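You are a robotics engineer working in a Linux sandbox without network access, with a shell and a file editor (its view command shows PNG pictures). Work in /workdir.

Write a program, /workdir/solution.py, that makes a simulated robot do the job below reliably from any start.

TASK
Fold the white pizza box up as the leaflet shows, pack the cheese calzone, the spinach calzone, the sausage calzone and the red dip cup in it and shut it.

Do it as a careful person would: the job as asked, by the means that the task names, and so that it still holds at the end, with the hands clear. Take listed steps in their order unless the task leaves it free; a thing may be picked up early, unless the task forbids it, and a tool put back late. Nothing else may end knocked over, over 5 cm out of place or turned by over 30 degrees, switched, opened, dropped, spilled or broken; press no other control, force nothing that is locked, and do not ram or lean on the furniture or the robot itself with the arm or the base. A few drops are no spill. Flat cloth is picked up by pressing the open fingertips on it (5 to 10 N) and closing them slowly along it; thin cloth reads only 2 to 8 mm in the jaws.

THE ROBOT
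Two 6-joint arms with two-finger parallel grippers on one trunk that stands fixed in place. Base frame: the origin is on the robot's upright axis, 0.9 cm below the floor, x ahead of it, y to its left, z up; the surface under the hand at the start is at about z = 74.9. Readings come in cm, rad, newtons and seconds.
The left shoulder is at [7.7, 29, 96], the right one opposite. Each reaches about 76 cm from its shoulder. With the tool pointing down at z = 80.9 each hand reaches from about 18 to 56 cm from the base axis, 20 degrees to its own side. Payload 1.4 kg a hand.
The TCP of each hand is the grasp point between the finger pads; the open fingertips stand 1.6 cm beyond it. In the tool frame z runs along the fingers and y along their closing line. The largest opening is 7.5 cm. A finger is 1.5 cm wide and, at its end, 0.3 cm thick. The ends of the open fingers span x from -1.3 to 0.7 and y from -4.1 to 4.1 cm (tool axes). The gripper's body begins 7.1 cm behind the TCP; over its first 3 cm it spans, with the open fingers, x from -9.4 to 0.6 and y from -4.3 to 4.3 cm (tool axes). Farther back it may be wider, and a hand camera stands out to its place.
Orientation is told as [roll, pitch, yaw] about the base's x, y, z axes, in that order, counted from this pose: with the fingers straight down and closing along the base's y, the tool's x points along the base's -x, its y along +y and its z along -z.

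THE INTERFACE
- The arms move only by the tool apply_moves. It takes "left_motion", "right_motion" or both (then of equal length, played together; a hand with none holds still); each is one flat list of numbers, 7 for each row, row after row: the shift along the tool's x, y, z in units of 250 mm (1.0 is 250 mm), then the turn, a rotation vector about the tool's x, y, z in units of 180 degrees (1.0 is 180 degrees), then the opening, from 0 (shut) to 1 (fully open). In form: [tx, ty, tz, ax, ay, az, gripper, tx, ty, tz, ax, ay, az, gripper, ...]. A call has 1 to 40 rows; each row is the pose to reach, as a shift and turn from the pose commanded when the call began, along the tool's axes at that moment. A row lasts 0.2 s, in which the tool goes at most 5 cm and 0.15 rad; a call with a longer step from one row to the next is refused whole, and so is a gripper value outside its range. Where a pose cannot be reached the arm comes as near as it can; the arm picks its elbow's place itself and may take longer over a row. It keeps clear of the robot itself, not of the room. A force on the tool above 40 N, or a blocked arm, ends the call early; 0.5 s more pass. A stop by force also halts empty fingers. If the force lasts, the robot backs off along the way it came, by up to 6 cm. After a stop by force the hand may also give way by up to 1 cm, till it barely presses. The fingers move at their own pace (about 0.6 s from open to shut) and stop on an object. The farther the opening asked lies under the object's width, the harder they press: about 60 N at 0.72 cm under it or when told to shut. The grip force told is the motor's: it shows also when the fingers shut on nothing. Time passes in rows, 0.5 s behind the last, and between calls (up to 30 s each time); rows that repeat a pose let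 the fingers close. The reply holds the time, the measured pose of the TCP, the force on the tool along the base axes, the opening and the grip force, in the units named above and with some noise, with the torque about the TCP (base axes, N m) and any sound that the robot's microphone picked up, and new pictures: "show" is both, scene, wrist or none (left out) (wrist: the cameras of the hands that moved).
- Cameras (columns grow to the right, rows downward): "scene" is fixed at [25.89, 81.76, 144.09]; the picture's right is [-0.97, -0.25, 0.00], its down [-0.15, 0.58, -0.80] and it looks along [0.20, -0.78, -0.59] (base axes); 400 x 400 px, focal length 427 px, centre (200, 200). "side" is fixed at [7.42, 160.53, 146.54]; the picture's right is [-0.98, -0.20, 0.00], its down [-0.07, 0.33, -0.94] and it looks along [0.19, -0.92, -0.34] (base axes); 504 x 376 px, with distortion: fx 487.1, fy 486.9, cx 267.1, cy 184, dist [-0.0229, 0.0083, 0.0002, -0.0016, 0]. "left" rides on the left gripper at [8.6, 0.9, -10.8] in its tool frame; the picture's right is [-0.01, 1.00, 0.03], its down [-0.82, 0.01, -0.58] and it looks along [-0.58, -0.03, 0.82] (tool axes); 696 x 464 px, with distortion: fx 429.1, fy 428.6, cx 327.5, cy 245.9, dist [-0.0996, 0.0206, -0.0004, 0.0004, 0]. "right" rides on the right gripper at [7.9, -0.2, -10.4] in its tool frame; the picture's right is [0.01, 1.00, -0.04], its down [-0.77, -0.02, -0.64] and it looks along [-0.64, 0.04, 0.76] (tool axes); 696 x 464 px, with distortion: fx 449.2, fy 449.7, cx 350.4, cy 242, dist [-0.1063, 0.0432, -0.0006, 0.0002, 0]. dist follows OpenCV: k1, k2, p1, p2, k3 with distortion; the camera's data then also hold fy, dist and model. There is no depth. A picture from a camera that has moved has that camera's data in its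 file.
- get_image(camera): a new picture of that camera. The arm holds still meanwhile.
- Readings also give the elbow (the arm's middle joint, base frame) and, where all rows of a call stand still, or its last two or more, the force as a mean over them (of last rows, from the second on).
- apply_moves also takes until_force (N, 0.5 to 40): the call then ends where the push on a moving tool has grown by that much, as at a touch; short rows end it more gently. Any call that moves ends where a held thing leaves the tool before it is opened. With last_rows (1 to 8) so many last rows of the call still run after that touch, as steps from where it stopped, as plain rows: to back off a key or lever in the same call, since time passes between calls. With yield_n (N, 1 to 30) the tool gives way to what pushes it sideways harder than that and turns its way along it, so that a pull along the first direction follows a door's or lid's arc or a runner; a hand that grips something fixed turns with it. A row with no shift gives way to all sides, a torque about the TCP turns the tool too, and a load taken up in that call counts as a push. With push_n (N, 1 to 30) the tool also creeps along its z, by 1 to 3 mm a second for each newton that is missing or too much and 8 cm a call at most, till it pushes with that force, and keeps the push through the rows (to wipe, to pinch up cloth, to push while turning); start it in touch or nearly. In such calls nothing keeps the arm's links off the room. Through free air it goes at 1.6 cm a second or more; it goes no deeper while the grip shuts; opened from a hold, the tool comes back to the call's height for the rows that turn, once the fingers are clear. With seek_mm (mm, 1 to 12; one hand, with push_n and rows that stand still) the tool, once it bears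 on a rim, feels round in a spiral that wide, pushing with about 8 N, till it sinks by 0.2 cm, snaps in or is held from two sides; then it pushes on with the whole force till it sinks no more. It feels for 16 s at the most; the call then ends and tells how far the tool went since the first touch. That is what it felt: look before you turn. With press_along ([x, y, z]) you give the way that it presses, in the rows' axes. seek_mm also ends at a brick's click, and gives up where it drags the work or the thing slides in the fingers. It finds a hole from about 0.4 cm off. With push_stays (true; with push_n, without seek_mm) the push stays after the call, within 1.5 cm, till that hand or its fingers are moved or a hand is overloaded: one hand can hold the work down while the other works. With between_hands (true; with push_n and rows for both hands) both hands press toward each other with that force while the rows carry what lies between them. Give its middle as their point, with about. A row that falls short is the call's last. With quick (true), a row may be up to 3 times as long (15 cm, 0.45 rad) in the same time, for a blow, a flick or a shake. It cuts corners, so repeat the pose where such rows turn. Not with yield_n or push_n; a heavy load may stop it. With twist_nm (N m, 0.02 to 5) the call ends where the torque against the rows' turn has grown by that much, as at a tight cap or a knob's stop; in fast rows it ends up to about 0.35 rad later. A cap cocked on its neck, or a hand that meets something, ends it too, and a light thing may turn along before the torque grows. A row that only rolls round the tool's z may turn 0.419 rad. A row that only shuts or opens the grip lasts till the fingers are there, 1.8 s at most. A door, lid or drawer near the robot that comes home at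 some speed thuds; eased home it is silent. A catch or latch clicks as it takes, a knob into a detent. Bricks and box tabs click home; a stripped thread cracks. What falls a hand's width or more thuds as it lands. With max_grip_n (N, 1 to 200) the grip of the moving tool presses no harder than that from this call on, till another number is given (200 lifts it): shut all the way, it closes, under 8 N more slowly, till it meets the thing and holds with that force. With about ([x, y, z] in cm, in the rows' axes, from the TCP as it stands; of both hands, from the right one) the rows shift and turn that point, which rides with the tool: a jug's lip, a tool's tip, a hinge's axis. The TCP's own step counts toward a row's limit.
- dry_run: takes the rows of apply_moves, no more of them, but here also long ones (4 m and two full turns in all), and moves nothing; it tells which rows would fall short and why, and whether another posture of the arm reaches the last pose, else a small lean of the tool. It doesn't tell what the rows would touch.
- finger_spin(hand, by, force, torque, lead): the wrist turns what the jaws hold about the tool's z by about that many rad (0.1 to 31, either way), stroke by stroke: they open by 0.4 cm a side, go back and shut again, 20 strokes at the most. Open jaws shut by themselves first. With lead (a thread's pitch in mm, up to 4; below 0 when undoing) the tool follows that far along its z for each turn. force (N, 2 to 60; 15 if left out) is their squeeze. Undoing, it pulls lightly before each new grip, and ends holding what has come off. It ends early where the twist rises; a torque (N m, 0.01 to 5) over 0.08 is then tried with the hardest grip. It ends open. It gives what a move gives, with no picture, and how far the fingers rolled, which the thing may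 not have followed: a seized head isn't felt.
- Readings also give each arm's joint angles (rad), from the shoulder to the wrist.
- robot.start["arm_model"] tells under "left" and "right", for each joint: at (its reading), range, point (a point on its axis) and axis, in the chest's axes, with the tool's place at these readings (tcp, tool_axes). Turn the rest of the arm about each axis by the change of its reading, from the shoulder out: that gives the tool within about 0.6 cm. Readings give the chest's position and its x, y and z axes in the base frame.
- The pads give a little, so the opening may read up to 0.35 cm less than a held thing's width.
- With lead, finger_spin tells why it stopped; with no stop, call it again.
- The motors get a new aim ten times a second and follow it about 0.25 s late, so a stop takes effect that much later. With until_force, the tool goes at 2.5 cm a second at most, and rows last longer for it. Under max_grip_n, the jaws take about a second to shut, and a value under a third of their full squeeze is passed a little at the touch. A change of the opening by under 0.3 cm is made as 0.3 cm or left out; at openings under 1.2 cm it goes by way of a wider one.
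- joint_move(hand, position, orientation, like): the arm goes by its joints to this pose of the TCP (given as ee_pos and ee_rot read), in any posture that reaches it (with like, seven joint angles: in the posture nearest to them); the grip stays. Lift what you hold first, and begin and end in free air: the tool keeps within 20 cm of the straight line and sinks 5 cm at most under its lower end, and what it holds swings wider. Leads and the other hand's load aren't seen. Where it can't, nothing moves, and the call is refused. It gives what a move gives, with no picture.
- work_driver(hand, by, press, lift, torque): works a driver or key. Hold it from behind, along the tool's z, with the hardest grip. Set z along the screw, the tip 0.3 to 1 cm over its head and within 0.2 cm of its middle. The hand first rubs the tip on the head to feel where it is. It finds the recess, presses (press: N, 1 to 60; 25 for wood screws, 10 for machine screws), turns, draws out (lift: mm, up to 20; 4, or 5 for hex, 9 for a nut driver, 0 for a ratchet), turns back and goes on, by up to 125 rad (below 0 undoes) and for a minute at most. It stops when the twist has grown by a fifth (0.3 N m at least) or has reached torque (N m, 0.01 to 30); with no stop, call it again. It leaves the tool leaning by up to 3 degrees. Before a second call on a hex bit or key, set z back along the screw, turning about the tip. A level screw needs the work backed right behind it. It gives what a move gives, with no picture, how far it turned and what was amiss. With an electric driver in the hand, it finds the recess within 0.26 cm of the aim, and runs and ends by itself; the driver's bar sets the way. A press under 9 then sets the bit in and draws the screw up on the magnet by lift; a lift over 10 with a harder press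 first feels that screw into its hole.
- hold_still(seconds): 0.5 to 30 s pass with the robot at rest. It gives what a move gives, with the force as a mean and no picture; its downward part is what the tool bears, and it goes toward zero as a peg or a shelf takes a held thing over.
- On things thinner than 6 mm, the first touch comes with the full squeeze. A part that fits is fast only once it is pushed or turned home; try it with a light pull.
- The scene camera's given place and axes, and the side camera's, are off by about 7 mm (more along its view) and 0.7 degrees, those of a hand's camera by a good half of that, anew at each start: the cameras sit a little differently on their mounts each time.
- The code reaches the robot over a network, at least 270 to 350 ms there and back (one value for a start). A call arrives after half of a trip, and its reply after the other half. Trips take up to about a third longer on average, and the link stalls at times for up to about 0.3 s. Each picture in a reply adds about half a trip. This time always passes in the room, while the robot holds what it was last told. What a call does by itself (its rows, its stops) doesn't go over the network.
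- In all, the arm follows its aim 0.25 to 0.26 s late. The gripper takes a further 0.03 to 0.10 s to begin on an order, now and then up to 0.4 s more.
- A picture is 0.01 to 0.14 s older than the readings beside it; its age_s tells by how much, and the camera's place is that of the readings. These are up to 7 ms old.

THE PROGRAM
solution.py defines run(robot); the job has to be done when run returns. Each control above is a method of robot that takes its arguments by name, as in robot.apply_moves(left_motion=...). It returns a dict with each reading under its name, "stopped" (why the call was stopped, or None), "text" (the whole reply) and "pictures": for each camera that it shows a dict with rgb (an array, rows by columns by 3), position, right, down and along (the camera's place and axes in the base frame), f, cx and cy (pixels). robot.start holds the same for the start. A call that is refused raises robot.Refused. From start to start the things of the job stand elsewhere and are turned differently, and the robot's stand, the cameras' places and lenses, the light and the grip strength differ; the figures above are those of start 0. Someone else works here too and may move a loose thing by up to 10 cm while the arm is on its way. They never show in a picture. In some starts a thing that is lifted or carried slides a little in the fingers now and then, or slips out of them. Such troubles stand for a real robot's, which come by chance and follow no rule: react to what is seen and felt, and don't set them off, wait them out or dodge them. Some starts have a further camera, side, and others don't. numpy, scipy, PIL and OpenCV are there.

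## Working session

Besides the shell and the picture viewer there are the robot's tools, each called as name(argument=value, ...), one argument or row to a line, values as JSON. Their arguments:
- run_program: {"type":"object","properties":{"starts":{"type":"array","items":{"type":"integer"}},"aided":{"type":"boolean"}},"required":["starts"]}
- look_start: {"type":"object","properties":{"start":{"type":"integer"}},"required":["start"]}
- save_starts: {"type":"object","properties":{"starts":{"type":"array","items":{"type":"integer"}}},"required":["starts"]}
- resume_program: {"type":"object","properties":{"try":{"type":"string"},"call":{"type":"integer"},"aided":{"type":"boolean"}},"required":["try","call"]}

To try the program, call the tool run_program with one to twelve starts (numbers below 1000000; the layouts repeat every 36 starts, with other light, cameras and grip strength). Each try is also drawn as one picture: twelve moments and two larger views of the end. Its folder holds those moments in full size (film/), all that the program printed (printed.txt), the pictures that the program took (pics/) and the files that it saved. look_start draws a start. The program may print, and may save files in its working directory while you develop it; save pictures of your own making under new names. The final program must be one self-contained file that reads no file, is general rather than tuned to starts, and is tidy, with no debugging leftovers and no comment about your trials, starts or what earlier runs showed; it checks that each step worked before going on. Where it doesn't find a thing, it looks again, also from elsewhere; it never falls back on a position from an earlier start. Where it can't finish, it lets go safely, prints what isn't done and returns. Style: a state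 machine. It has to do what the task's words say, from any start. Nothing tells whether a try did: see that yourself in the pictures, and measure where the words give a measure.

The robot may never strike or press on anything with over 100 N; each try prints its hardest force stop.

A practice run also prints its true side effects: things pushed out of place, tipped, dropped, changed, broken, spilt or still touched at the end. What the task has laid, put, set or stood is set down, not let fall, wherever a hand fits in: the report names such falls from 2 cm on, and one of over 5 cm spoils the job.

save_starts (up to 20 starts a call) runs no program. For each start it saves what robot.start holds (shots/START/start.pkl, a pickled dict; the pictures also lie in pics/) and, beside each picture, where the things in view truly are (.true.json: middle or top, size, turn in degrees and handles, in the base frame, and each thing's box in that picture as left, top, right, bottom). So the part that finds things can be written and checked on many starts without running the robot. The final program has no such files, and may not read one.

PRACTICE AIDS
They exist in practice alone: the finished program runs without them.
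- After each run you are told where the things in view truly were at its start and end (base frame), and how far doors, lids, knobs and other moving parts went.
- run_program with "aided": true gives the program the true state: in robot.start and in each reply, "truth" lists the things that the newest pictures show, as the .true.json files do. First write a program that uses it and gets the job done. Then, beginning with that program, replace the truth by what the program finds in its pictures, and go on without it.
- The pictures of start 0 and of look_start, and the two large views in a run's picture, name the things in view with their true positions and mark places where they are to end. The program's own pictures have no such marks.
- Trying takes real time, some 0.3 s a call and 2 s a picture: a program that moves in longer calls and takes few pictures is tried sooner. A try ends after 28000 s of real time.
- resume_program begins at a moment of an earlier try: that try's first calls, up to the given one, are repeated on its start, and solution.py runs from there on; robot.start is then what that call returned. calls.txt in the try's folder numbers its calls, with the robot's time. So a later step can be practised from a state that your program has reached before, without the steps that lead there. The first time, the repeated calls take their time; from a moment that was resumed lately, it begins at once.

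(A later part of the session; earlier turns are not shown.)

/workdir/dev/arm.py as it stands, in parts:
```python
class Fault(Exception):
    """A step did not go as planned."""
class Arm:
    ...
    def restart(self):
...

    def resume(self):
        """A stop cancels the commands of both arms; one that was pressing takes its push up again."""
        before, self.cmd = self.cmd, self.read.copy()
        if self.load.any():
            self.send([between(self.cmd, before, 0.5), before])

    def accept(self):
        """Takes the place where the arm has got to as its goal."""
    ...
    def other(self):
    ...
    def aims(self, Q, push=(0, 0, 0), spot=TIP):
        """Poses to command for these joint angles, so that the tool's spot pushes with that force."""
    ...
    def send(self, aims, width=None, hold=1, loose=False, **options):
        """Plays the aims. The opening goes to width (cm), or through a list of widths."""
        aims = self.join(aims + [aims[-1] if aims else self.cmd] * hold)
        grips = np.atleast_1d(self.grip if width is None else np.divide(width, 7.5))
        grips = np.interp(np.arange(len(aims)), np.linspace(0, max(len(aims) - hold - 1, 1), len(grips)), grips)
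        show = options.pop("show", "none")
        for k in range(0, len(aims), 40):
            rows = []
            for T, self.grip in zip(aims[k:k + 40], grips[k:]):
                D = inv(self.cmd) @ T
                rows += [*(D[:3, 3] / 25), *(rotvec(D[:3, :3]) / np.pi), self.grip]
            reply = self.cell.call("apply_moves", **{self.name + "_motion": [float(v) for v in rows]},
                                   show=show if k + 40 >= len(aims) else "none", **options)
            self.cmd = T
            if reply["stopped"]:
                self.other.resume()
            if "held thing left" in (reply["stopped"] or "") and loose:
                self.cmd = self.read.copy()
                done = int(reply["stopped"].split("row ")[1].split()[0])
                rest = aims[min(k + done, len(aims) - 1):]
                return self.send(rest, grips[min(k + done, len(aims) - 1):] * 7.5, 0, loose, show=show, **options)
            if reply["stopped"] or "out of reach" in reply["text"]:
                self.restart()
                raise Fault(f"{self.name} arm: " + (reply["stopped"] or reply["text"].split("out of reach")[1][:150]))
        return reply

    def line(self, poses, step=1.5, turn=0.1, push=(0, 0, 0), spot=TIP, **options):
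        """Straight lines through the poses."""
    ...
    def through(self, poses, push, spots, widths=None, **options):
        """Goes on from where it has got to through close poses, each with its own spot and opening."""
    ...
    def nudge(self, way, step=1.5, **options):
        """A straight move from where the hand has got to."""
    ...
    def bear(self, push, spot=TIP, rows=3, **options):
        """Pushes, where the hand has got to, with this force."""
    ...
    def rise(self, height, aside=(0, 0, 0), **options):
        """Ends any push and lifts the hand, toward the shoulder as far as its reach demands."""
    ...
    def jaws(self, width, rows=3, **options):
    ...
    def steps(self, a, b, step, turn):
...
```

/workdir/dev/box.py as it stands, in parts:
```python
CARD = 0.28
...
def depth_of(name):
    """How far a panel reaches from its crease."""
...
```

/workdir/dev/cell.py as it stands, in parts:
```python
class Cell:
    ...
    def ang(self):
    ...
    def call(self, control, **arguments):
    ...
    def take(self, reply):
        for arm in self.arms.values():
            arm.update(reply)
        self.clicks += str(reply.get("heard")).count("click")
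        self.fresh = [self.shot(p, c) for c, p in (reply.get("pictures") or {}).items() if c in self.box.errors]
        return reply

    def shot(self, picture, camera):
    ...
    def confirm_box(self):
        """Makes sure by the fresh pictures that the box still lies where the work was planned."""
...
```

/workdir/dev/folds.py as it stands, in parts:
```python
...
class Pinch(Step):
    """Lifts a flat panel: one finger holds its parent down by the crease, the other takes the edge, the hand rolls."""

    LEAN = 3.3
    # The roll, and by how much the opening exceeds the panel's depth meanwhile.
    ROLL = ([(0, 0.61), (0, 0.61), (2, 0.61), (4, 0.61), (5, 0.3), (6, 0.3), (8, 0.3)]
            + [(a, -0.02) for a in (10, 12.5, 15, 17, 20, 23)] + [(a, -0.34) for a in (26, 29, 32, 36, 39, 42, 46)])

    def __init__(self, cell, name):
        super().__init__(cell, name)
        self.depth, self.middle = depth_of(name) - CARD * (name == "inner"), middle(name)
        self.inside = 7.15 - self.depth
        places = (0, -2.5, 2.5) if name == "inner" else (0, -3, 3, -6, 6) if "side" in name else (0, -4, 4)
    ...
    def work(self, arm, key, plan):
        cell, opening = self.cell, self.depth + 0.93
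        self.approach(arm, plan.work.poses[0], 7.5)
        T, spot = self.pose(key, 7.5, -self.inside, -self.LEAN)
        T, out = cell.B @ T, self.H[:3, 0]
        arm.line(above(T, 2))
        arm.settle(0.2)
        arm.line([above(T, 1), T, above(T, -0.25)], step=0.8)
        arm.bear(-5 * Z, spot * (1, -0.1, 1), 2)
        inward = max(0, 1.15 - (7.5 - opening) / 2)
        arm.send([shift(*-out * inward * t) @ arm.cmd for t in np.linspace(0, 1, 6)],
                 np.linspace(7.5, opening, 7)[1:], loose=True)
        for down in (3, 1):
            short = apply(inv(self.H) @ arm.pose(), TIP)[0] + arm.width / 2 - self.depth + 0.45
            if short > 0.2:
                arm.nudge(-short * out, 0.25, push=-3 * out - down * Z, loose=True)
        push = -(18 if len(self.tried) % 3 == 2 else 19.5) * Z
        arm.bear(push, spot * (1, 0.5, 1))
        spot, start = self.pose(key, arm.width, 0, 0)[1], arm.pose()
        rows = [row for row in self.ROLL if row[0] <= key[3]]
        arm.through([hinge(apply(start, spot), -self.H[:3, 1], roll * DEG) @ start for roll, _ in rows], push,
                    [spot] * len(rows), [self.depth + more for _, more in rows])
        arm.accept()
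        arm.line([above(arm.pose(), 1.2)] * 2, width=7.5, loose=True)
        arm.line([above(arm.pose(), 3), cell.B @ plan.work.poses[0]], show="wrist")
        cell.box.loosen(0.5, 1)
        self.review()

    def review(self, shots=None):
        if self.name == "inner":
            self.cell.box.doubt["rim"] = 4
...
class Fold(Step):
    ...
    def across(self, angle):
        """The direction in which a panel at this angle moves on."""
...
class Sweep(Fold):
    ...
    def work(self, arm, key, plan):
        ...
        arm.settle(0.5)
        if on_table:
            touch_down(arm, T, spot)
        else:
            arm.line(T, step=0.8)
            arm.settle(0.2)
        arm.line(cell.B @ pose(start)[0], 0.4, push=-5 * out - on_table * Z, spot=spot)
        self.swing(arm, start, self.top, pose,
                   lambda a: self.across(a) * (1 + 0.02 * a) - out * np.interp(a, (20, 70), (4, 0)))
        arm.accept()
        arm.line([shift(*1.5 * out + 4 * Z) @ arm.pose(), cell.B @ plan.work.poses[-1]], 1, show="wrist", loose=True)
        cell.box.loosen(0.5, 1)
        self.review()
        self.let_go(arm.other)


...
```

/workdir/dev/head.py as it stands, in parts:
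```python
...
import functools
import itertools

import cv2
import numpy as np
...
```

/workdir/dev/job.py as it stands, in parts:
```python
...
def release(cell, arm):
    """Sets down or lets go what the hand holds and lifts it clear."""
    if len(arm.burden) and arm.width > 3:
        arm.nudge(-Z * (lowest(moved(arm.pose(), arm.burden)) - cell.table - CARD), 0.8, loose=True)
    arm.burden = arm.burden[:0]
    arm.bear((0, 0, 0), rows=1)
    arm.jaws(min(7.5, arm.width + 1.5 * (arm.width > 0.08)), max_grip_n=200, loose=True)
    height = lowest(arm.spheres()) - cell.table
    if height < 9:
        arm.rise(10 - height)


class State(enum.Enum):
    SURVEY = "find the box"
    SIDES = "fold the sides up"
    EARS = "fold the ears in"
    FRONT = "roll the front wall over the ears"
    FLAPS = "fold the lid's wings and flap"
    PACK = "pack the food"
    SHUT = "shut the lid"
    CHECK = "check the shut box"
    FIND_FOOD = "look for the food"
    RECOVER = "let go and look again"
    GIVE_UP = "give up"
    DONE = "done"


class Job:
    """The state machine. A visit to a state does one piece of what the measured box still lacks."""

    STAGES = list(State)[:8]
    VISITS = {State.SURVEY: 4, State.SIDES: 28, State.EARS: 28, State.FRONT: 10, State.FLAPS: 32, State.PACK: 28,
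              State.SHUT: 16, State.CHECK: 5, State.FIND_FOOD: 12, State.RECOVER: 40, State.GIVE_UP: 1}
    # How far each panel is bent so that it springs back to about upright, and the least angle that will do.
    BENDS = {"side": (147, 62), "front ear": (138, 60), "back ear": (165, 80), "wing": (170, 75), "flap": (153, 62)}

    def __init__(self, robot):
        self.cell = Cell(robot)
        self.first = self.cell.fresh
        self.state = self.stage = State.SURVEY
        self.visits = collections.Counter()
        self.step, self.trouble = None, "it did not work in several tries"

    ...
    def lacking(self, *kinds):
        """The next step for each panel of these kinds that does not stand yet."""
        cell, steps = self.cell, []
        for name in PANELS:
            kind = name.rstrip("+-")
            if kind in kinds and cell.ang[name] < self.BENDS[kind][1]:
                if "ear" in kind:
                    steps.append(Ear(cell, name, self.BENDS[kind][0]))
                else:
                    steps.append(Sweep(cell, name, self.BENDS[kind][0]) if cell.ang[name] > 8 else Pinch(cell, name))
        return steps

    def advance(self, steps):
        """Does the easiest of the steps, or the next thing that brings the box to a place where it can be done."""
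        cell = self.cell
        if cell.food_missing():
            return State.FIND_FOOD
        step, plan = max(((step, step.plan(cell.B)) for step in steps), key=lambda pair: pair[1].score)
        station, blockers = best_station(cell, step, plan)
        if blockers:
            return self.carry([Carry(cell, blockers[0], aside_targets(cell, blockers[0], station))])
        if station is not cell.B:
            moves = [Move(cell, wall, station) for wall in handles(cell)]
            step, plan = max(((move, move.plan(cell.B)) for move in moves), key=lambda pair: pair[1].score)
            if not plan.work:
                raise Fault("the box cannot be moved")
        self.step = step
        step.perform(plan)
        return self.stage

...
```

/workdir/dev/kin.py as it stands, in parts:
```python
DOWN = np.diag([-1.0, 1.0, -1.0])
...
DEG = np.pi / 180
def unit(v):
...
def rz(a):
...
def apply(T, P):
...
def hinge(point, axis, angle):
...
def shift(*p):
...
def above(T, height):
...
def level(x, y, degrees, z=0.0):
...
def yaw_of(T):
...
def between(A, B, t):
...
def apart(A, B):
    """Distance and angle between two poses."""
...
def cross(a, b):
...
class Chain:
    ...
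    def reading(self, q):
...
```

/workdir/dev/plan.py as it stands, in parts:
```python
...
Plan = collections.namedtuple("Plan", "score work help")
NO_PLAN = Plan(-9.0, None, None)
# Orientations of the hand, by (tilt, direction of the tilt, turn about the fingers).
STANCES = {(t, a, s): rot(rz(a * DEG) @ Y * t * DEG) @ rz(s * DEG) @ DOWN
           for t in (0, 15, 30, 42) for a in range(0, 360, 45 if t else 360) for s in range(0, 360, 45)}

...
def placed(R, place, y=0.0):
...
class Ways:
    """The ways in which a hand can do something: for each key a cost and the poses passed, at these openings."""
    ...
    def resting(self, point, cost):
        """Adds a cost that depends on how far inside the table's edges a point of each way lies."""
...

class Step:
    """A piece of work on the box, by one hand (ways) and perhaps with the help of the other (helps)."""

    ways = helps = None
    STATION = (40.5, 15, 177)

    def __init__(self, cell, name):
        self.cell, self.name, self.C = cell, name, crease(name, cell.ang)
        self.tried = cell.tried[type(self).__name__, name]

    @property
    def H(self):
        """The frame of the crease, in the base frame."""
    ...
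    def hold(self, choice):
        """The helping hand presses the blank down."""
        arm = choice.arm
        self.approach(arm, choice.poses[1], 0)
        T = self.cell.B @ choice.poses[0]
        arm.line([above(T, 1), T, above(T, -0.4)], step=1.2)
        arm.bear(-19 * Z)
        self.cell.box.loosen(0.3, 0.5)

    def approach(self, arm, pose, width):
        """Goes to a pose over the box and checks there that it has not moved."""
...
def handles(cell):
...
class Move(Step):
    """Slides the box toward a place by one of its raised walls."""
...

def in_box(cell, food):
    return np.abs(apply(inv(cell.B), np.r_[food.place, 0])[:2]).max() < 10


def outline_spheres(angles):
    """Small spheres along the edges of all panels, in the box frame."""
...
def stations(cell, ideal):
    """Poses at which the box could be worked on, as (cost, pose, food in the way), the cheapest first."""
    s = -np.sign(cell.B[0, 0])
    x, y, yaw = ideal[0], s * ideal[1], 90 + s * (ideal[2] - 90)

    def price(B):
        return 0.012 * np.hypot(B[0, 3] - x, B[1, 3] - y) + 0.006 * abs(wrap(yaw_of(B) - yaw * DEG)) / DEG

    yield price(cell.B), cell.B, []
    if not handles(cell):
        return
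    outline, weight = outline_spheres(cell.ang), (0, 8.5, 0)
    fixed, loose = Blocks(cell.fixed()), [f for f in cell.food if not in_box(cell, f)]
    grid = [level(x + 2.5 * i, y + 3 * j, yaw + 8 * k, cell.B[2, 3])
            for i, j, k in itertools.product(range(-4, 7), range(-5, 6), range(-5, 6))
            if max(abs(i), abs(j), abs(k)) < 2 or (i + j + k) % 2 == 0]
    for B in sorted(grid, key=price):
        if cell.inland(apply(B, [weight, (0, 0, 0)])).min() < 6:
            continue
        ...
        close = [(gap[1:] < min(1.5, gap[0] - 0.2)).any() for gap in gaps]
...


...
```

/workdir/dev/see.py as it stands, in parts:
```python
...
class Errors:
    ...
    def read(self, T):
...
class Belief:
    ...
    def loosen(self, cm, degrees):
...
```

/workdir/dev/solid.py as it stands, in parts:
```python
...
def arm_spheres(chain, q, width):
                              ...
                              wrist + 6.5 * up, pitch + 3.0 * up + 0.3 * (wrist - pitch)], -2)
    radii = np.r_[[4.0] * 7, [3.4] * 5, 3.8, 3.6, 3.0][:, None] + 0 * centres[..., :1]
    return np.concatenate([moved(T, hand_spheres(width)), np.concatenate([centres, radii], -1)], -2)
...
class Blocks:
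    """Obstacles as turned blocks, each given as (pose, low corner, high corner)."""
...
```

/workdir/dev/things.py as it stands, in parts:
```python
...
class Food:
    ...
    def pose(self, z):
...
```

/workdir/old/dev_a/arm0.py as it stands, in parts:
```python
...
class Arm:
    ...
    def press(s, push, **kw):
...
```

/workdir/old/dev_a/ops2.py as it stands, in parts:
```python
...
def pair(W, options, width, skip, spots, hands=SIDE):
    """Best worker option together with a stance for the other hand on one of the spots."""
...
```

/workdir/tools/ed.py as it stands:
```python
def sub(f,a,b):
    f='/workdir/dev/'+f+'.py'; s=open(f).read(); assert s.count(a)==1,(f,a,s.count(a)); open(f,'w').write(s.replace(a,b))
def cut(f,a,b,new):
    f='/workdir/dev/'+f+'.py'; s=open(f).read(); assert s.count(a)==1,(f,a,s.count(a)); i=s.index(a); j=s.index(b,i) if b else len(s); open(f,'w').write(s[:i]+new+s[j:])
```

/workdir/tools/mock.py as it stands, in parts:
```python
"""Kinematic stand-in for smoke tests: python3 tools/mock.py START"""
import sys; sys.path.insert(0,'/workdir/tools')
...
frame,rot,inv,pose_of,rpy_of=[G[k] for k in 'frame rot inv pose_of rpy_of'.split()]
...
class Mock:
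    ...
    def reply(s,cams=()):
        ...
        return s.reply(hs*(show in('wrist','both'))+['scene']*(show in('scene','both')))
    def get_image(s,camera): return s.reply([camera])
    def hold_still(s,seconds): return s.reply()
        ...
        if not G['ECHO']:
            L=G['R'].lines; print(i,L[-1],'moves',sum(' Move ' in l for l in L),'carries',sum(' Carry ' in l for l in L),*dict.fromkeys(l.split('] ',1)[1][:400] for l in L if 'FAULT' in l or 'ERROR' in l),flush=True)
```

```bash
cd /workdir && python3 - <<'E'
exec(open('/workdir/tools/ed.py').read())
cut('folds','    LEAN = 3.3\n','\n    def __init__(self, cell, name):\n        super().__init__(cell, name)\n        self.depth, self.middle = depth_of(name) - CARD','    LEAN, PRESS, SQUEEZE = 3.3, 22, 13\n')
cut('folds','        for down in (3, 1):','        cell.box.loosen(0.5, 1)\n        self.review()\n\n    def review(self, shots=None):\n        if self.name == "inner"','''        arm.bear(-self.PRESS * Z, spot * (1, 0.5, 1))
        arm.jaws(0, 6, loose=True, max_grip_n=self.SQUEEZE)
        if arm.width > self.depth - 0.8:
            spot, start, rolls = self.pose(key, arm.width, 0, 0)[1], arm.pose(), np.linspace(0, key[3], 14)
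            arm.through([hinge(apply(start, spot), -self.H[:3, 1], roll * DEG) @ start for roll in rolls],
                        -self.PRESS * Z, [spot] * len(rolls))
        arm.jaws(min(arm.width + 0.35, 7.5), loose=True, max_grip_n=200)
        arm.accept()
        arm.line([arm.pose()] * 2 + [above(arm.pose(), 1.2)], loose=True)
        arm.line([above(arm.pose(), 3), cell.B @ plan.work.poses[0]], width=7.5, loose=True, show="wrist")
''')
sub('folds','lambda a: self.across(a) * (1 + 0.02 * a) - out','lambda a: self.across(a) * np.interp(a, (0, 70, 110, 170), (1.5, 4, 7, 11)) - out')
sub('solid','''    radii = np.r_[[4.0] * 7, [3.4] * 5, 3.8, 3.6, 3.0]''','''    radii = np.r_[[4.5] * 5, 7.0, 5.5, [3.6] * 5, 4.0, 4.0, 3.3]''')
sub('head','import itertools\n','import itertools\nimport re\n')
cut('arm','            self.cmd = T\n','        return reply\n','''            passed, self.cmd = [self.cmd] + aims[k:], T
            if reply["stopped"]:
                self.other.resume()
                if loose and "held thing left" in reply["stopped"]:
                    self.cmd = self.read.copy()
                    done = min(k + int(re.search(r"row (\\d+)", reply["stopped"])[1]), len(aims) - 1)
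                    return self.send(aims[done:], grips[done:] * 7.5, 0, loose, show=show, **options)
                self.restart()
                raise Fault(f"{self.name} arm: {reply['stopped']}")
            short = re.search(r"out of reach.*row (\\d+): (.*?); short by ([\\d.]+)", reply["text"])
            if short:
                A, B = passed[int(short[1]) - 1:][:2]
                self.cmd = between(B, A, min(1, float(short[3]) / (apart(A, B)[0] + 1e-6)))
                self.accept()
                raise Fault(f"{self.name} arm: {short[2]}")
''')
sub('arm','''    def resume(self):''','''    def resync(self):
        """In free air, commands the present pose outright, as it is not sure where a failed move left the command."""
        self.restart()
        self.cell.call("joint_move", hand=self.name, position=self.cmd[:3, 3].tolist(),
                       orientation=rpy_of(self.cmd).tolist(), like=self.chain.reading(self.q).tolist())

    def resume(self):''')
sub('job','''    if height < 9:
        arm.rise(10 - height)
''','''    if height < 9:
        arm.rise(10 - height)
    arm.resync()
''')
sub('plan','''def in_box(cell, food):''','''class Drag(Step):
    """Slides the blank toward a place, without turning it, by the fingertips pressed on it."""

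    def __init__(self, cell, target):
        super().__init__(cell, "back")
        way = apply(inv(cell.B) @ target, WEIGHT) - WEIGHT
        self.along = unit(way + 1e-6)
        self.way = way + 0.8 * self.along

        def cost(x, y, tilt, turn):
            arm = (x, y, 0) - WEIGHT
            return 0.06 * abs(cross(arm, self.along)[2]) - 0.01 * min(arm @ self.along, 0) + 0.004 * abs(tilt)

        def poses(x, y, tilt, turn):
            return [placed(rz(turn * DEG) @ rot(Y * tilt * DEG) @ DOWN, (x, y, z) + t * self.way)
                    for t, z in ((0, 6), (0, CARD / 2), (1, CARD / 2), (1, 6))]

        self.ways = Ways(itertools.product((0, -5, 5), (-2, 3, 8, 13, 19), range(-30, 31, 15), range(0, 360, 45)),
                         cost, poses, 7.5)
        for t in (0, 1):
            self.ways.resting(lambda x, y, *_: (x, y, 0) + t * self.way, lambda inland: 9 * (inland < 5))

    def work(self, arm, key, plan):
        cell = self.cell
        self.approach(arm, plan.work.poses[0], 7.5)
        press(arm, cell.B @ plan.work.poses[1], 14)
        start, R = arm.pose(), cell.B[:3, :3]
        arm.nudge(R @ self.way, 0.8, push=R @ self.along * 6 - 14 * Z, loose=True)
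        cell.box.B = shift(*(arm.pose() - start)[:3, 3] * (1, 1, 0) - R @ self.along * 0.8) @ cell.B
        cell.box.loosen(1.5, 5)
        arm.rise(8, show="both")
        cell.confirm_box()

    def review(self, shots=None):
        """No crease is worked on."""


def in_box(cell, food):''')
sub('plan','''        arm = choice.arm
        self.approach(arm, choice.poses[1], 0)
        T = self.cell.B @ choice.poses[0]
        arm.line([above(T, 1), T, above(T, -0.4)], step=1.2)
        arm.bear(-19 * Z)
''','''        self.approach(choice.arm, choice.poses[1], 0)
        press(choice.arm, self.cell.B @ choice.poses[0], 20)
''')
sub('plan','''class Step:''','''def press(arm, T, force):
    """Lowers the fingertips to the pose T and presses them down."""
    arm.line([above(T, 1), T, above(T, -0.4)], step=1.2)
    arm.bear(-force * Z)


class Step:''')
sub('plan','''NO_PLAN = Plan(-9.0, None, None)
''','''NO_PLAN = Plan(-9.0, None, None)
# Where the weight of the blank acts, in the box frame.
WEIGHT = np.array([0.0, 8.5, 0.0])
''')
cut('plan','    if not handles(cell):\n        return\n    outline','    for B in sorted(grid','''    outline = outline_spheres(cell.ang)
    fixed, loose = Blocks(cell.fixed()), [f for f in cell.food if not in_box(cell, f)]
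    turns = {k: yaw + 8 * k for k in range(-5, 6)} if handles(cell) else {0: yaw_of(cell.B) / DEG}
    grid = [level(x + 2.5 * i, y + 3 * j, turns[k], cell.B[2, 3])
            for i, j, k in itertools.product(range(-4, 7), range(-5, 6), turns)
            if max(abs(i), abs(j), abs(k)) < 2 or (i + j + k) % 2 == 0]
''')
sub('plan','[weight, (0, 0, 0)]','[WEIGHT, (0, 0, 0)]')
sub('job','''            moves = [Move(cell, wall, station) for wall in handles(cell)]
            step, plan = max(((move, move.plan(cell.B)) for move in moves), key=lambda pair: pair[1].score)
            if not plan.work:
''','''            step, plan = easiest([Move(cell, wall, station) for wall in handles(cell)])
            if not plan.work:
                step, plan = easiest([Drag(cell, station)])
            if not plan.work:
''')
sub('job','''        step, plan = max(((step, step.plan(cell.B)) for step in steps), key=lambda pair: pair[1].score)
''','''        step, plan = easiest(steps)
''')
sub('job','''class State(''','''def easiest(steps):
    """The step that is done best where the box lies, and its plan."""
    return max(((step, step.plan(step.cell.B)) for step in steps), key=lambda pair: pair[1].score, default=(None, NO_PLAN))


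class State(''')
cut('job','''            kind = name.rstrip("+-")''','''        return steps
''','''            kind = name.rstrip("+-")
            if kind not in kinds:
                continue
            bend = Ear if "ear" in kind else Sweep
            (top, least), tries = self.BENDS[kind], min(len(cell.tried[bend.__name__, name]), 3)
            if cell.ang[name] < 8 and bend is Sweep:
                steps.append(Pinch(cell, name))
            elif cell.ang[name] < least - 5 * max(tries - 1, 0):
                steps.append(bend(cell, name, min(top + 4 * tries, 172)))
''')
sub('job','"side": (147, 62), "front ear": (138, 60), "back ear": (165, 80), "wing": (170, 75), "flap": (153, 62)','"side": (149, 73), "front ear": (138, 66), "back ear": (165, 84), "wing": (170, 80), "flap": (153, 68)')
s=open('tools/mock.py').read()
s=s.replace("    def get_image","    def joint_move(s,hand,position,orientation,like): s.cmd[hand]=pose_of(position,orientation); return s.reply()\n    def get_image").replace("{4:4.7,","{4:4.7,13:5.8,").replace("' Move ' in l","' Move ' in l or ' Drag ' in l")
open('tools/mock.py','w').write(s)
E
./mk && time ./mockall; sort -n tmp/m0.txt tmp/m1.txt | cut -c1-170
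```

```text
0 [128] END SIDES faults 6 cpu 5 moves 0 carries 0 FAULT SIDES a calzone is out of reach
Not done: fold the sides up, fold the ears in, roll the front wall over the ears, fold the lid's wings and flap, pack the food, shut the lid, check the shut box. Last tro
1 [422] END CHECK faults 0 cpu 11 moves 3 carries 6
2 [432] END CHECK faults 0 cpu 10 moves 4 carries 7
3 [405] END PACK faults 6 cpu 8 moves 2 carries 3 FAULT PACK a calzone is out of reach
4 [401] END PACK faults 6 cpu 8 moves 2 carries 3 FAULT PACK a calzone is out of reach
5 [423] END CHECK faults 0 cpu 10 moves 3 carries 6
6 [112] END SIDES faults 6 cpu 5 moves 0 carries 0 FAULT SIDES a calzone is out of reach
7 [408] END CHECK faults 0 cpu 10 moves 3 carries 5
8 [409] END CHECK faults 0 cpu 10 moves 3 carries 5
9 [414] END CHECK faults 0 cpu 10 moves 4 carries 5
10 [412] END PACK faults 6 cpu 10 moves 3 carries 3 FAULT PACK a calzone is out of reach
11 [436] END CHECK faults 0 cpu 11 moves 3 carries 7
12 [376] END CHECK faults 1 cpu 16 moves 3 carries 5 FAULT FRONT left arm: no free way
13 [419] END PACK faults 6 cpu 9 moves 2 carries 4 FAULT PACK a calzone is out of reach
14 [209] END SIDES faults 0 cpu 23 moves 25 carries 0
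15 [410] END CHECK faults 0 cpu 12 moves 5 carries 4
16 [431] END CHECK faults 0 cpu 12 moves 5 carries 6
17 [422] END CHECK faults 0 cpu 11 moves 3 carries 6
18 [383] END CHECK faults 0 cpu 8 moves 1 carries 4
19 [440] END PACK faults 6 cpu 10 moves 4 carries 5 FAULT PACK a calzone is out of reach
20 [404] END CHECK faults 0 cpu 10 moves 2 carries 5
21 [434] END PACK faults 6 cpu 10 moves 3 carries 5 FAULT PACK a calzone is out of reach
22 [397] END CHECK faults 0 cpu 9 moves 1 carries 5
23 [437] END PACK faults 6 cpu 10 moves 3 carries 5 FAULT PACK a calzone is out of reach
24 [421] END CHECK faults 0 cpu 11 moves 3 carries 6
25 [411] END PACK faults 6 cpu 9 moves 3 carries 3 FAULT PACK a calzone is out of reach
26 [392] END CHECK faults 0 cpu 9 moves 3 carries 4
27 [419] END PACK faults 6 cpu 10 moves 2 carries 4 FAULT PACK a calzone is out of reach
28 [425] END PACK faults 6 cpu 11 moves 3 carries 4 FAULT PACK a calzone is out of reach
29 [407] END CHECK faults 0 cpu 9 moves 3 carries 5
30 [398] END PACK faults 6 cpu 9 moves 1 carries 3 FAULT PACK a calzone is out of reach
31 [184] END EARS faults 6 cpu 6 moves 2 carries 0 FAULT EARS a calzone is out of reach
32 [87] END SIDES faults 6 cpu 2 moves 0 carries 0 FAULT SIDES a calzone is out of reach
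33 [411] END PACK faults 6 cpu 9 moves 1 carries 4 FAULT PACK a calzone is out of reach
34 [427] END CHECK faults 0 cpu 12 moves 4 carries 6
35 [249] END FRONT faults 6 cpu 10 moves 3 carries 1 FAULT FRONT the front is out of reach
real	3m1.393s
user	5m49.231s
sys	0m3.611s
```

run_program(
  starts=[18,22,26],
  aided=true,
)

```text
start 18: the program ran to its end; ended at 1280 s after 508 calls; force stops 2, the hardest at 40 N; side effects: none; picture: runs/072_start18/film.png
truly, at the start (base frame, cm): white pizza box middle [39.9, 17.2, 74.6], turned 179.0 degrees; cheese calzone middle [41.4, 52.7, 75.5], turned -9.0 degrees; white pizza box inside top [39.9, 17.0, 74.7], turned 179.0 degrees; spinach calzone middle [53.3, 48.8, 75.5], turned 56.0 degrees; sausage calzone middle [35.0, -42.9, 75.5], turned 136.0 degrees; red dip cup middle [29.2, -29.8, 75.7], turned 164.0 degrees; white pizza box right front ear middle [27.4, 30.8, 74.6], turned to -0.0 degrees (shut 90.0, open 0.0); white pizza box right side middle [27.1, 17.5, 74.6], turned to 0.0 degrees (shut 90.0, open 0.0); white pizza box front wall middle [40.2, 30.5, 74.6], turned to -0.0 degrees (shut 90.0, open 0.0); white pizza box wall top middle [40.3, 33.5, 74.6], turned to -0.0 degrees (shut 90.0, open 0.0); white pizza box inner wall middle [40.4, 36.4, 74.6], turned to 0.0 degrees (shut 90.0, open 0.0); white pizza box lid flap middle [39.0, -21.3, 74.6], turned to 0.0 degrees (shut 90.0, open 0.0); white pizza box right back ear middle [26.8, 4.3, 74.6], turned to 0.0 degrees (shut 90.0, open 0.0); white pizza box left front ear middle [53.0, 30.1, 74.6], turned to -0.0 degrees (shut 90.0, open 0.0); white pizza box back wall middle [39.6, 3.9, 74.6], turned to -0.0 degrees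 (shut 90.0, open 0.0); white pizza box left side middle [52.7, 16.9, 74.6], turned to 0.0 degrees (shut 90.0, open 0.0)
truly, at the end (base frame, cm): white pizza box middle [37.7, 16.4, 74.6], turned -170.0 degrees; cheese calzone middle [41.4, 52.7, 75.5], turned -9.0 degrees; white pizza box inside top [37.7, 16.2, 74.7], turned -170.0 degrees; spinach calzone middle [53.3, 48.8, 75.5], turned 56.0 degrees; sausage calzone middle [35.0, -42.9, 75.5], turned 136.0 degrees; red dip cup middle [29.2, -29.8, 75.7], turned 164.0 degrees; white pizza box inner wall middle [34.8, 32.6, 77.7], turned to 80.8 degrees (shut 90.0, open 0.0); white pizza box wall top middle [34.8, 32.4, 75.0], turned to 8.5 degrees (shut 90.0, open 0.0); white pizza box right front ear middle [27.3, 26.1, 78.0], turned to 69.1 degrees (shut 90.0, open 0.0); white pizza box front wall middle [35.4, 29.5, 74.7], turned to 3.6 degrees (shut 90.0, open 0.0); white pizza box left front ear middle [44.3, 28.9, 78.2], turned to 72.8 degrees (shut 90.0, open 0.0); white pizza box right side middle [26.7, 14.5, 77.1], turned to 69.8 degrees (shut 90.0, open 0.0); white pizza box lid flap middle [44.3, -21.5, 74.6], turned to 0.1 degrees (shut 90.0, open 0.0); white pizza box left side middle [48.8, 18.3, 77.0], turned to 65.1 degrees (shut 90.0, open 0.0); white pizza box right lid wing middle [30.6, -11.8, 74.6], turned to 0.2 degrees (shut 90.0, open 0.0); filling hopper middle [60.2, -63.2, 77.7], turned 92.0 degrees
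truly, parts that move: white pizza box right front ear turns from 90 (shut) to 0 (open) degrees: -0 at the start, -9.2 to 137.7 on the way, 69.1 at the end; white pizza box right side turns from 90 (shut) to 0 (open) degrees: 0 at the start, 0 to 139.7 on the way, 69.8 at the end; white pizza box front wall turns from 90 (shut) to 0 (open) degrees: -0 at the start, -0.3 to 18.5 on the way, 3.6 at the end; white pizza box wall top turns from 90 (shut) to 0 (open) degrees: -0 at the start, -0 to 21.3 on the way, 8.5 at the end; white pizza box inner wall turns from 90 (shut) to 0 (open) degrees: 0 at the start, 0 to 140.3 on the way, 80.8 at the end; white pizza box lid flap turns from 90 (shut) to 0 (open) degrees: 0 at the start, 0 to 0.1 on the way, 0.1 at the end; white pizza box right back ear turns from 90 (shut) to 0 (open) degrees: 0 at the start, -9.2 to 161 on the way, 83.8 at the end; white pizza box left front ear turns from 90 (shut) to 0 (open) degrees: -0 at the start, -2.5 to 148 on the way, 72.8 at the end
Not done: roll the front wall over the ears, fold the lid's wings and flap, pack the food, shut the lid, check the shut box. Last trouble: left arm: stopped in row 6 (left hand): the force on the tool passed its limit at 40 N (the readings are from after the stop); the commanded pose is now the measured one.
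[508] END FRONT faults 5 cpu 44

start 22: the program ran to its end; ended at 1233 s after 492 calls; force stops 0; side effects: calzone box lid is still touched; calzone box inner is still touched; picture: runs/072_start22/film.png
truly, at the start (base frame, cm): white pizza box middle [41.6, 22.0, 73.5], turned -177.0 degrees; cheese calzone middle [31.1, -35.8, 74.4], turned 66.0 degrees; white pizza box inside top [41.6, 21.9, 73.7], turned -177.0 degrees; spinach calzone middle [27.0, 52.6, 74.4], turned 132.0 degrees; sausage calzone middle [55.5, 52.8, 74.4], turned 137.0 degrees; red dip cup middle [32.7, -17.6, 74.7], turned -81.0 degrees; white pizza box right front ear middle [28.2, 34.7, 73.5], turned to -0.0 degrees (shut 90.0, open 0.0); white pizza box right lid wing middle [31.0, -5.0, 73.5], turned to 0.0 degrees (shut 90.0, open 0.0); white pizza box right back ear middle [29.4, 8.2, 73.5], turned to 0.0 degrees (shut 90.0, open 0.0); white pizza box right side middle [28.8, 21.5, 73.5], turned to 0.0 degrees (shut 90.0, open 0.0); white pizza box front wall middle [41.0, 35.4, 73.5], turned to -0.0 degrees (shut 90.0, open 0.0); white pizza box wall top middle [40.8, 38.3, 73.5], turned to -0.0 degrees (shut 90.0, open 0.0); white pizza box inner wall middle [40.7, 41.3, 73.5], turned to 0.0 degrees (shut 90.0, open 0.0); white pizza box lid middle [42.8, -4.1, 73.5], turned to 0.0 degrees (shut 90.0, open 0.0); white pizza box back wall middle [42.2, 8.7, 73.5], turned to -0.0 degrees (shut 90.0, open 0.0); white pizza box lid flap middle [43.3, -16.4, 73.5], turned to 0.0 degrees (shut 90.0, open 0.0)
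truly, at the end (base frame, cm): white pizza box middle [35.0, 19.5, 73.5], turned -175.0 degrees; cheese calzone middle [31.1, -35.8, 74.4], turned 66.0 degrees; white pizza box inside top [35.0, 19.3, 73.7], turned -175.0 degrees; spinach calzone middle [27.0, 52.6, 74.4], turned 132.0 degrees; sausage calzone middle [55.5, 52.8, 74.4], turned 137.0 degrees; red dip cup middle [38.6, -39.5, 74.7], turned -140.0 degrees; white pizza box wall top middle [34.0, 30.4, 79.2], turned to 7.8 degrees (shut 90.0, open 0.0); white pizza box inner wall middle [34.2, 27.7, 79.2], turned to 92.2 degrees (shut 90.0, open 0.0); white pizza box back wall middle [36.2, 6.2, 73.5], turned to -0.0 degrees (shut 90.0, open 0.0); white pizza box right front ear middle [26.3, 29.0, 76.6], turned to 92.2 degrees (shut 90.0, open 0.0); white pizza box lid middle [37.3, -6.5, 73.5], turned to 0.0 degrees (shut 90.0, open 0.0); white pizza box front wall middle [34.0, 30.3, 76.2], turned to 87.2 degrees (shut 90.0, open 0.0); white pizza box right back ear middle [28.2, 8.3, 76.6], turned to 85.8 degrees (shut 90.0, open 0.0); white pizza box left back ear middle [43.6, 9.8, 76.7], turned to 87.8 degrees (shut 90.0, open 0.0); white pizza box left front ear middle [41.7, 30.5, 76.7], turned to 88.9 degrees (shut 90.0, open 0.0); white pizza box right lid wing middle [25.6, -7.9, 73.5], turned to 0.3 degrees (shut 90.0, open 0.0)
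truly, parts that move: white pizza box right front ear turns from 90 (shut) to 0 (open) degrees: -0 at the start, -9.8 to 141.6 on the way, 92.2 at the end; white pizza box right lid wing turns from 90 (shut) to 0 (open) degrees: 0 at the start, 0 to 0.3 on the way, 0.3 at the end; white pizza box right back ear turns from 90 (shut) to 0 (open) degrees: 0 at the start, -9.8 to 166.8 on the way, 85.8 at the end; white pizza box right side turns from 90 (shut) to 0 (open) degrees: 0 at the start, 0 to 140.3 on the way, 80.2 at the end; white pizza box front wall turns from 90 (shut) to 0 (open) degrees: -0 at the start, -0.1 to 95.6 on the way, 87.2 at the end; white pizza box wall top turns from 90 (shut) to 0 (open) degrees: -0 at the start, -0 to 16.8 on the way, 7.8 at the end; white pizza box inner wall turns from 90 (shut) to 0 (open) degrees: 0 at the start, -0.1 to 121.8 on the way, 92.2 at the end; white pizza box lid turns from 90 (shut) to 0 (open) degrees: 0 at the start, 0 to 1.3 on the way, 0 at the end
[492] END FRONT faults 6 cpu 32

start 26: the program ran to its end; ended at 573 s after 195 calls; force stops 0; side effects: calzone box is still touched; calzone box left side is still touched; picture: runs/072_start26/film.png
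truly, at the start (base frame, cm): white pizza box middle [46.6, 8.0, 74.0], turned -155.0 degrees; cheese calzone middle [52.5, 41.3, 74.8], turned -163.0 degrees; white pizza box inside top [46.7, 7.9, 74.1], turned -155.0 degrees; spinach calzone middle [38.6, 38.6, 74.8], turned -48.0 degrees; sausage calzone middle [74.1, -35.8, 74.8], turned -10.0 degrees; red dip cup middle [38.3, -38.8, 75.1], turned 140.0 degrees; white pizza box right front ear middle [29.4, 14.6, 74.0], turned to -0.0 degrees (shut 90.0, open 0.0); white pizza box wall top middle [39.7, 22.8, 74.0], turned to -0.0 degrees (shut 90.0, open 0.0); white pizza box front wall middle [40.9, 20.1, 74.0], turned to -0.0 degrees (shut 90.0, open 0.0); white pizza box inner wall middle [38.4, 25.5, 74.0], turned to 0.0 degrees (shut 90.0, open 0.0); white pizza box right side middle [35.0, 2.6, 74.0], turned to 0.0 degrees (shut 90.0, open 0.0); white pizza box right back ear middle [40.7, -9.4, 74.0], turned to 0.0 degrees (shut 90.0, open 0.0); white pizza box left front ear middle [52.5, 25.5, 74.0], turned to -0.0 degrees (shut 90.0, open 0.0); white pizza box right lid wing middle [47.2, -21.0, 74.0], turned to 0.0 degrees (shut 90.0, open 0.0); white pizza box back wall middle [52.3, -4.0, 74.0], turned to -0.0 degrees (shut 90.0, open 0.0); white pizza box left side middle [58.2, 13.5, 74.0], turned to 0.0 degrees (shut 90.0, open 0.0)
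truly, at the end (base frame, cm): white pizza box middle [35.3, 7.8, 74.0], turned 178.0 degrees; cheese calzone middle [52.5, 41.3, 74.8], turned -163.0 degrees; white pizza box inside top [35.3, 7.6, 74.1], turned 178.0 degrees; spinach calzone middle [38.6, 38.6, 74.8], turned -48.0 degrees; sausage calzone middle [74.1, -35.8, 74.8], turned -10.0 degrees; red dip cup middle [38.3, -38.8, 75.1], turned 140.0 degrees; white pizza box left side middle [47.8, 7.4, 75.2], turned to 28.1 degrees (shut 90.0, open 0.0); white pizza box right side middle [25.2, 8.1, 76.6], turned to 89.7 degrees (shut 90.0, open 0.0); white pizza box left back ear middle [47.4, -5.9, 75.3], turned to 0.8 degrees (shut 90.0, open 0.0); white pizza box left front ear middle [48.2, 20.6, 75.2], turned to 0.3 degrees (shut 90.0, open 0.0); white pizza box right front ear middle [24.0, 20.9, 76.6], turned to -33.1 degrees (shut 90.0, open 0.0); white pizza box right back ear middle [23.1, -4.6, 76.6], turned to -33.3 degrees (shut 90.0, open 0.0); white pizza box front wall middle [35.8, 21.1, 74.0], turned to 0.1 degrees (shut 90.0, open 0.0); white pizza box back wall middle [34.9, -5.5, 74.0], turned to 0.0 degrees (shut 90.0, open 0.0); white pizza box wall top middle [35.9, 24.1, 74.0], turned to -0.0 degrees (shut 90.0, open 0.0); white pizza box inner wall middle [36.0, 27.0, 74.0], turned to -0.0 degrees (shut 90.0, open 0.0)
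truly, parts that move: white pizza box right front ear turns from 90 (shut) to 0 (open) degrees: -0 at the start, -69.8 to -0 on the way, -33.1 at the end; white pizza box wall top turns from 90 (shut) to 0 (open) degrees: -0 at the start, -0 to -0 on the way, -0 at the end; white pizza box front wall turns from 90 (shut) to 0 (open) degrees: -0 at the start, -0 to 0.3 on the way, 0.1 at the end; white pizza box inner wall turns from 90 (shut) to 0 (open) degrees: 0 at the start, 0 to 0 on the way, -0 at the end; white pizza box right side turns from 90 (shut) to 0 (open) degrees: 0 at the start, 0 to 158.6 on the way, 89.7 at the end; white pizza box right back ear turns from 90 (shut) to 0 (open) degrees: 0 at the start, -69.7 to 1.3 on the way, -33.3 at the end; white pizza box left front ear turns from 90 (shut) to 0 (open) degrees: -0 at the start, -0 to 0.4 on the way, 0.3 at the end; white pizza box right lid wing turns from 90 (shut) to 0 (open) degrees: 0 at the start, 0 to 0 on the way, 0 at the end
[195] END SIDES faults 6 cpu 15
```

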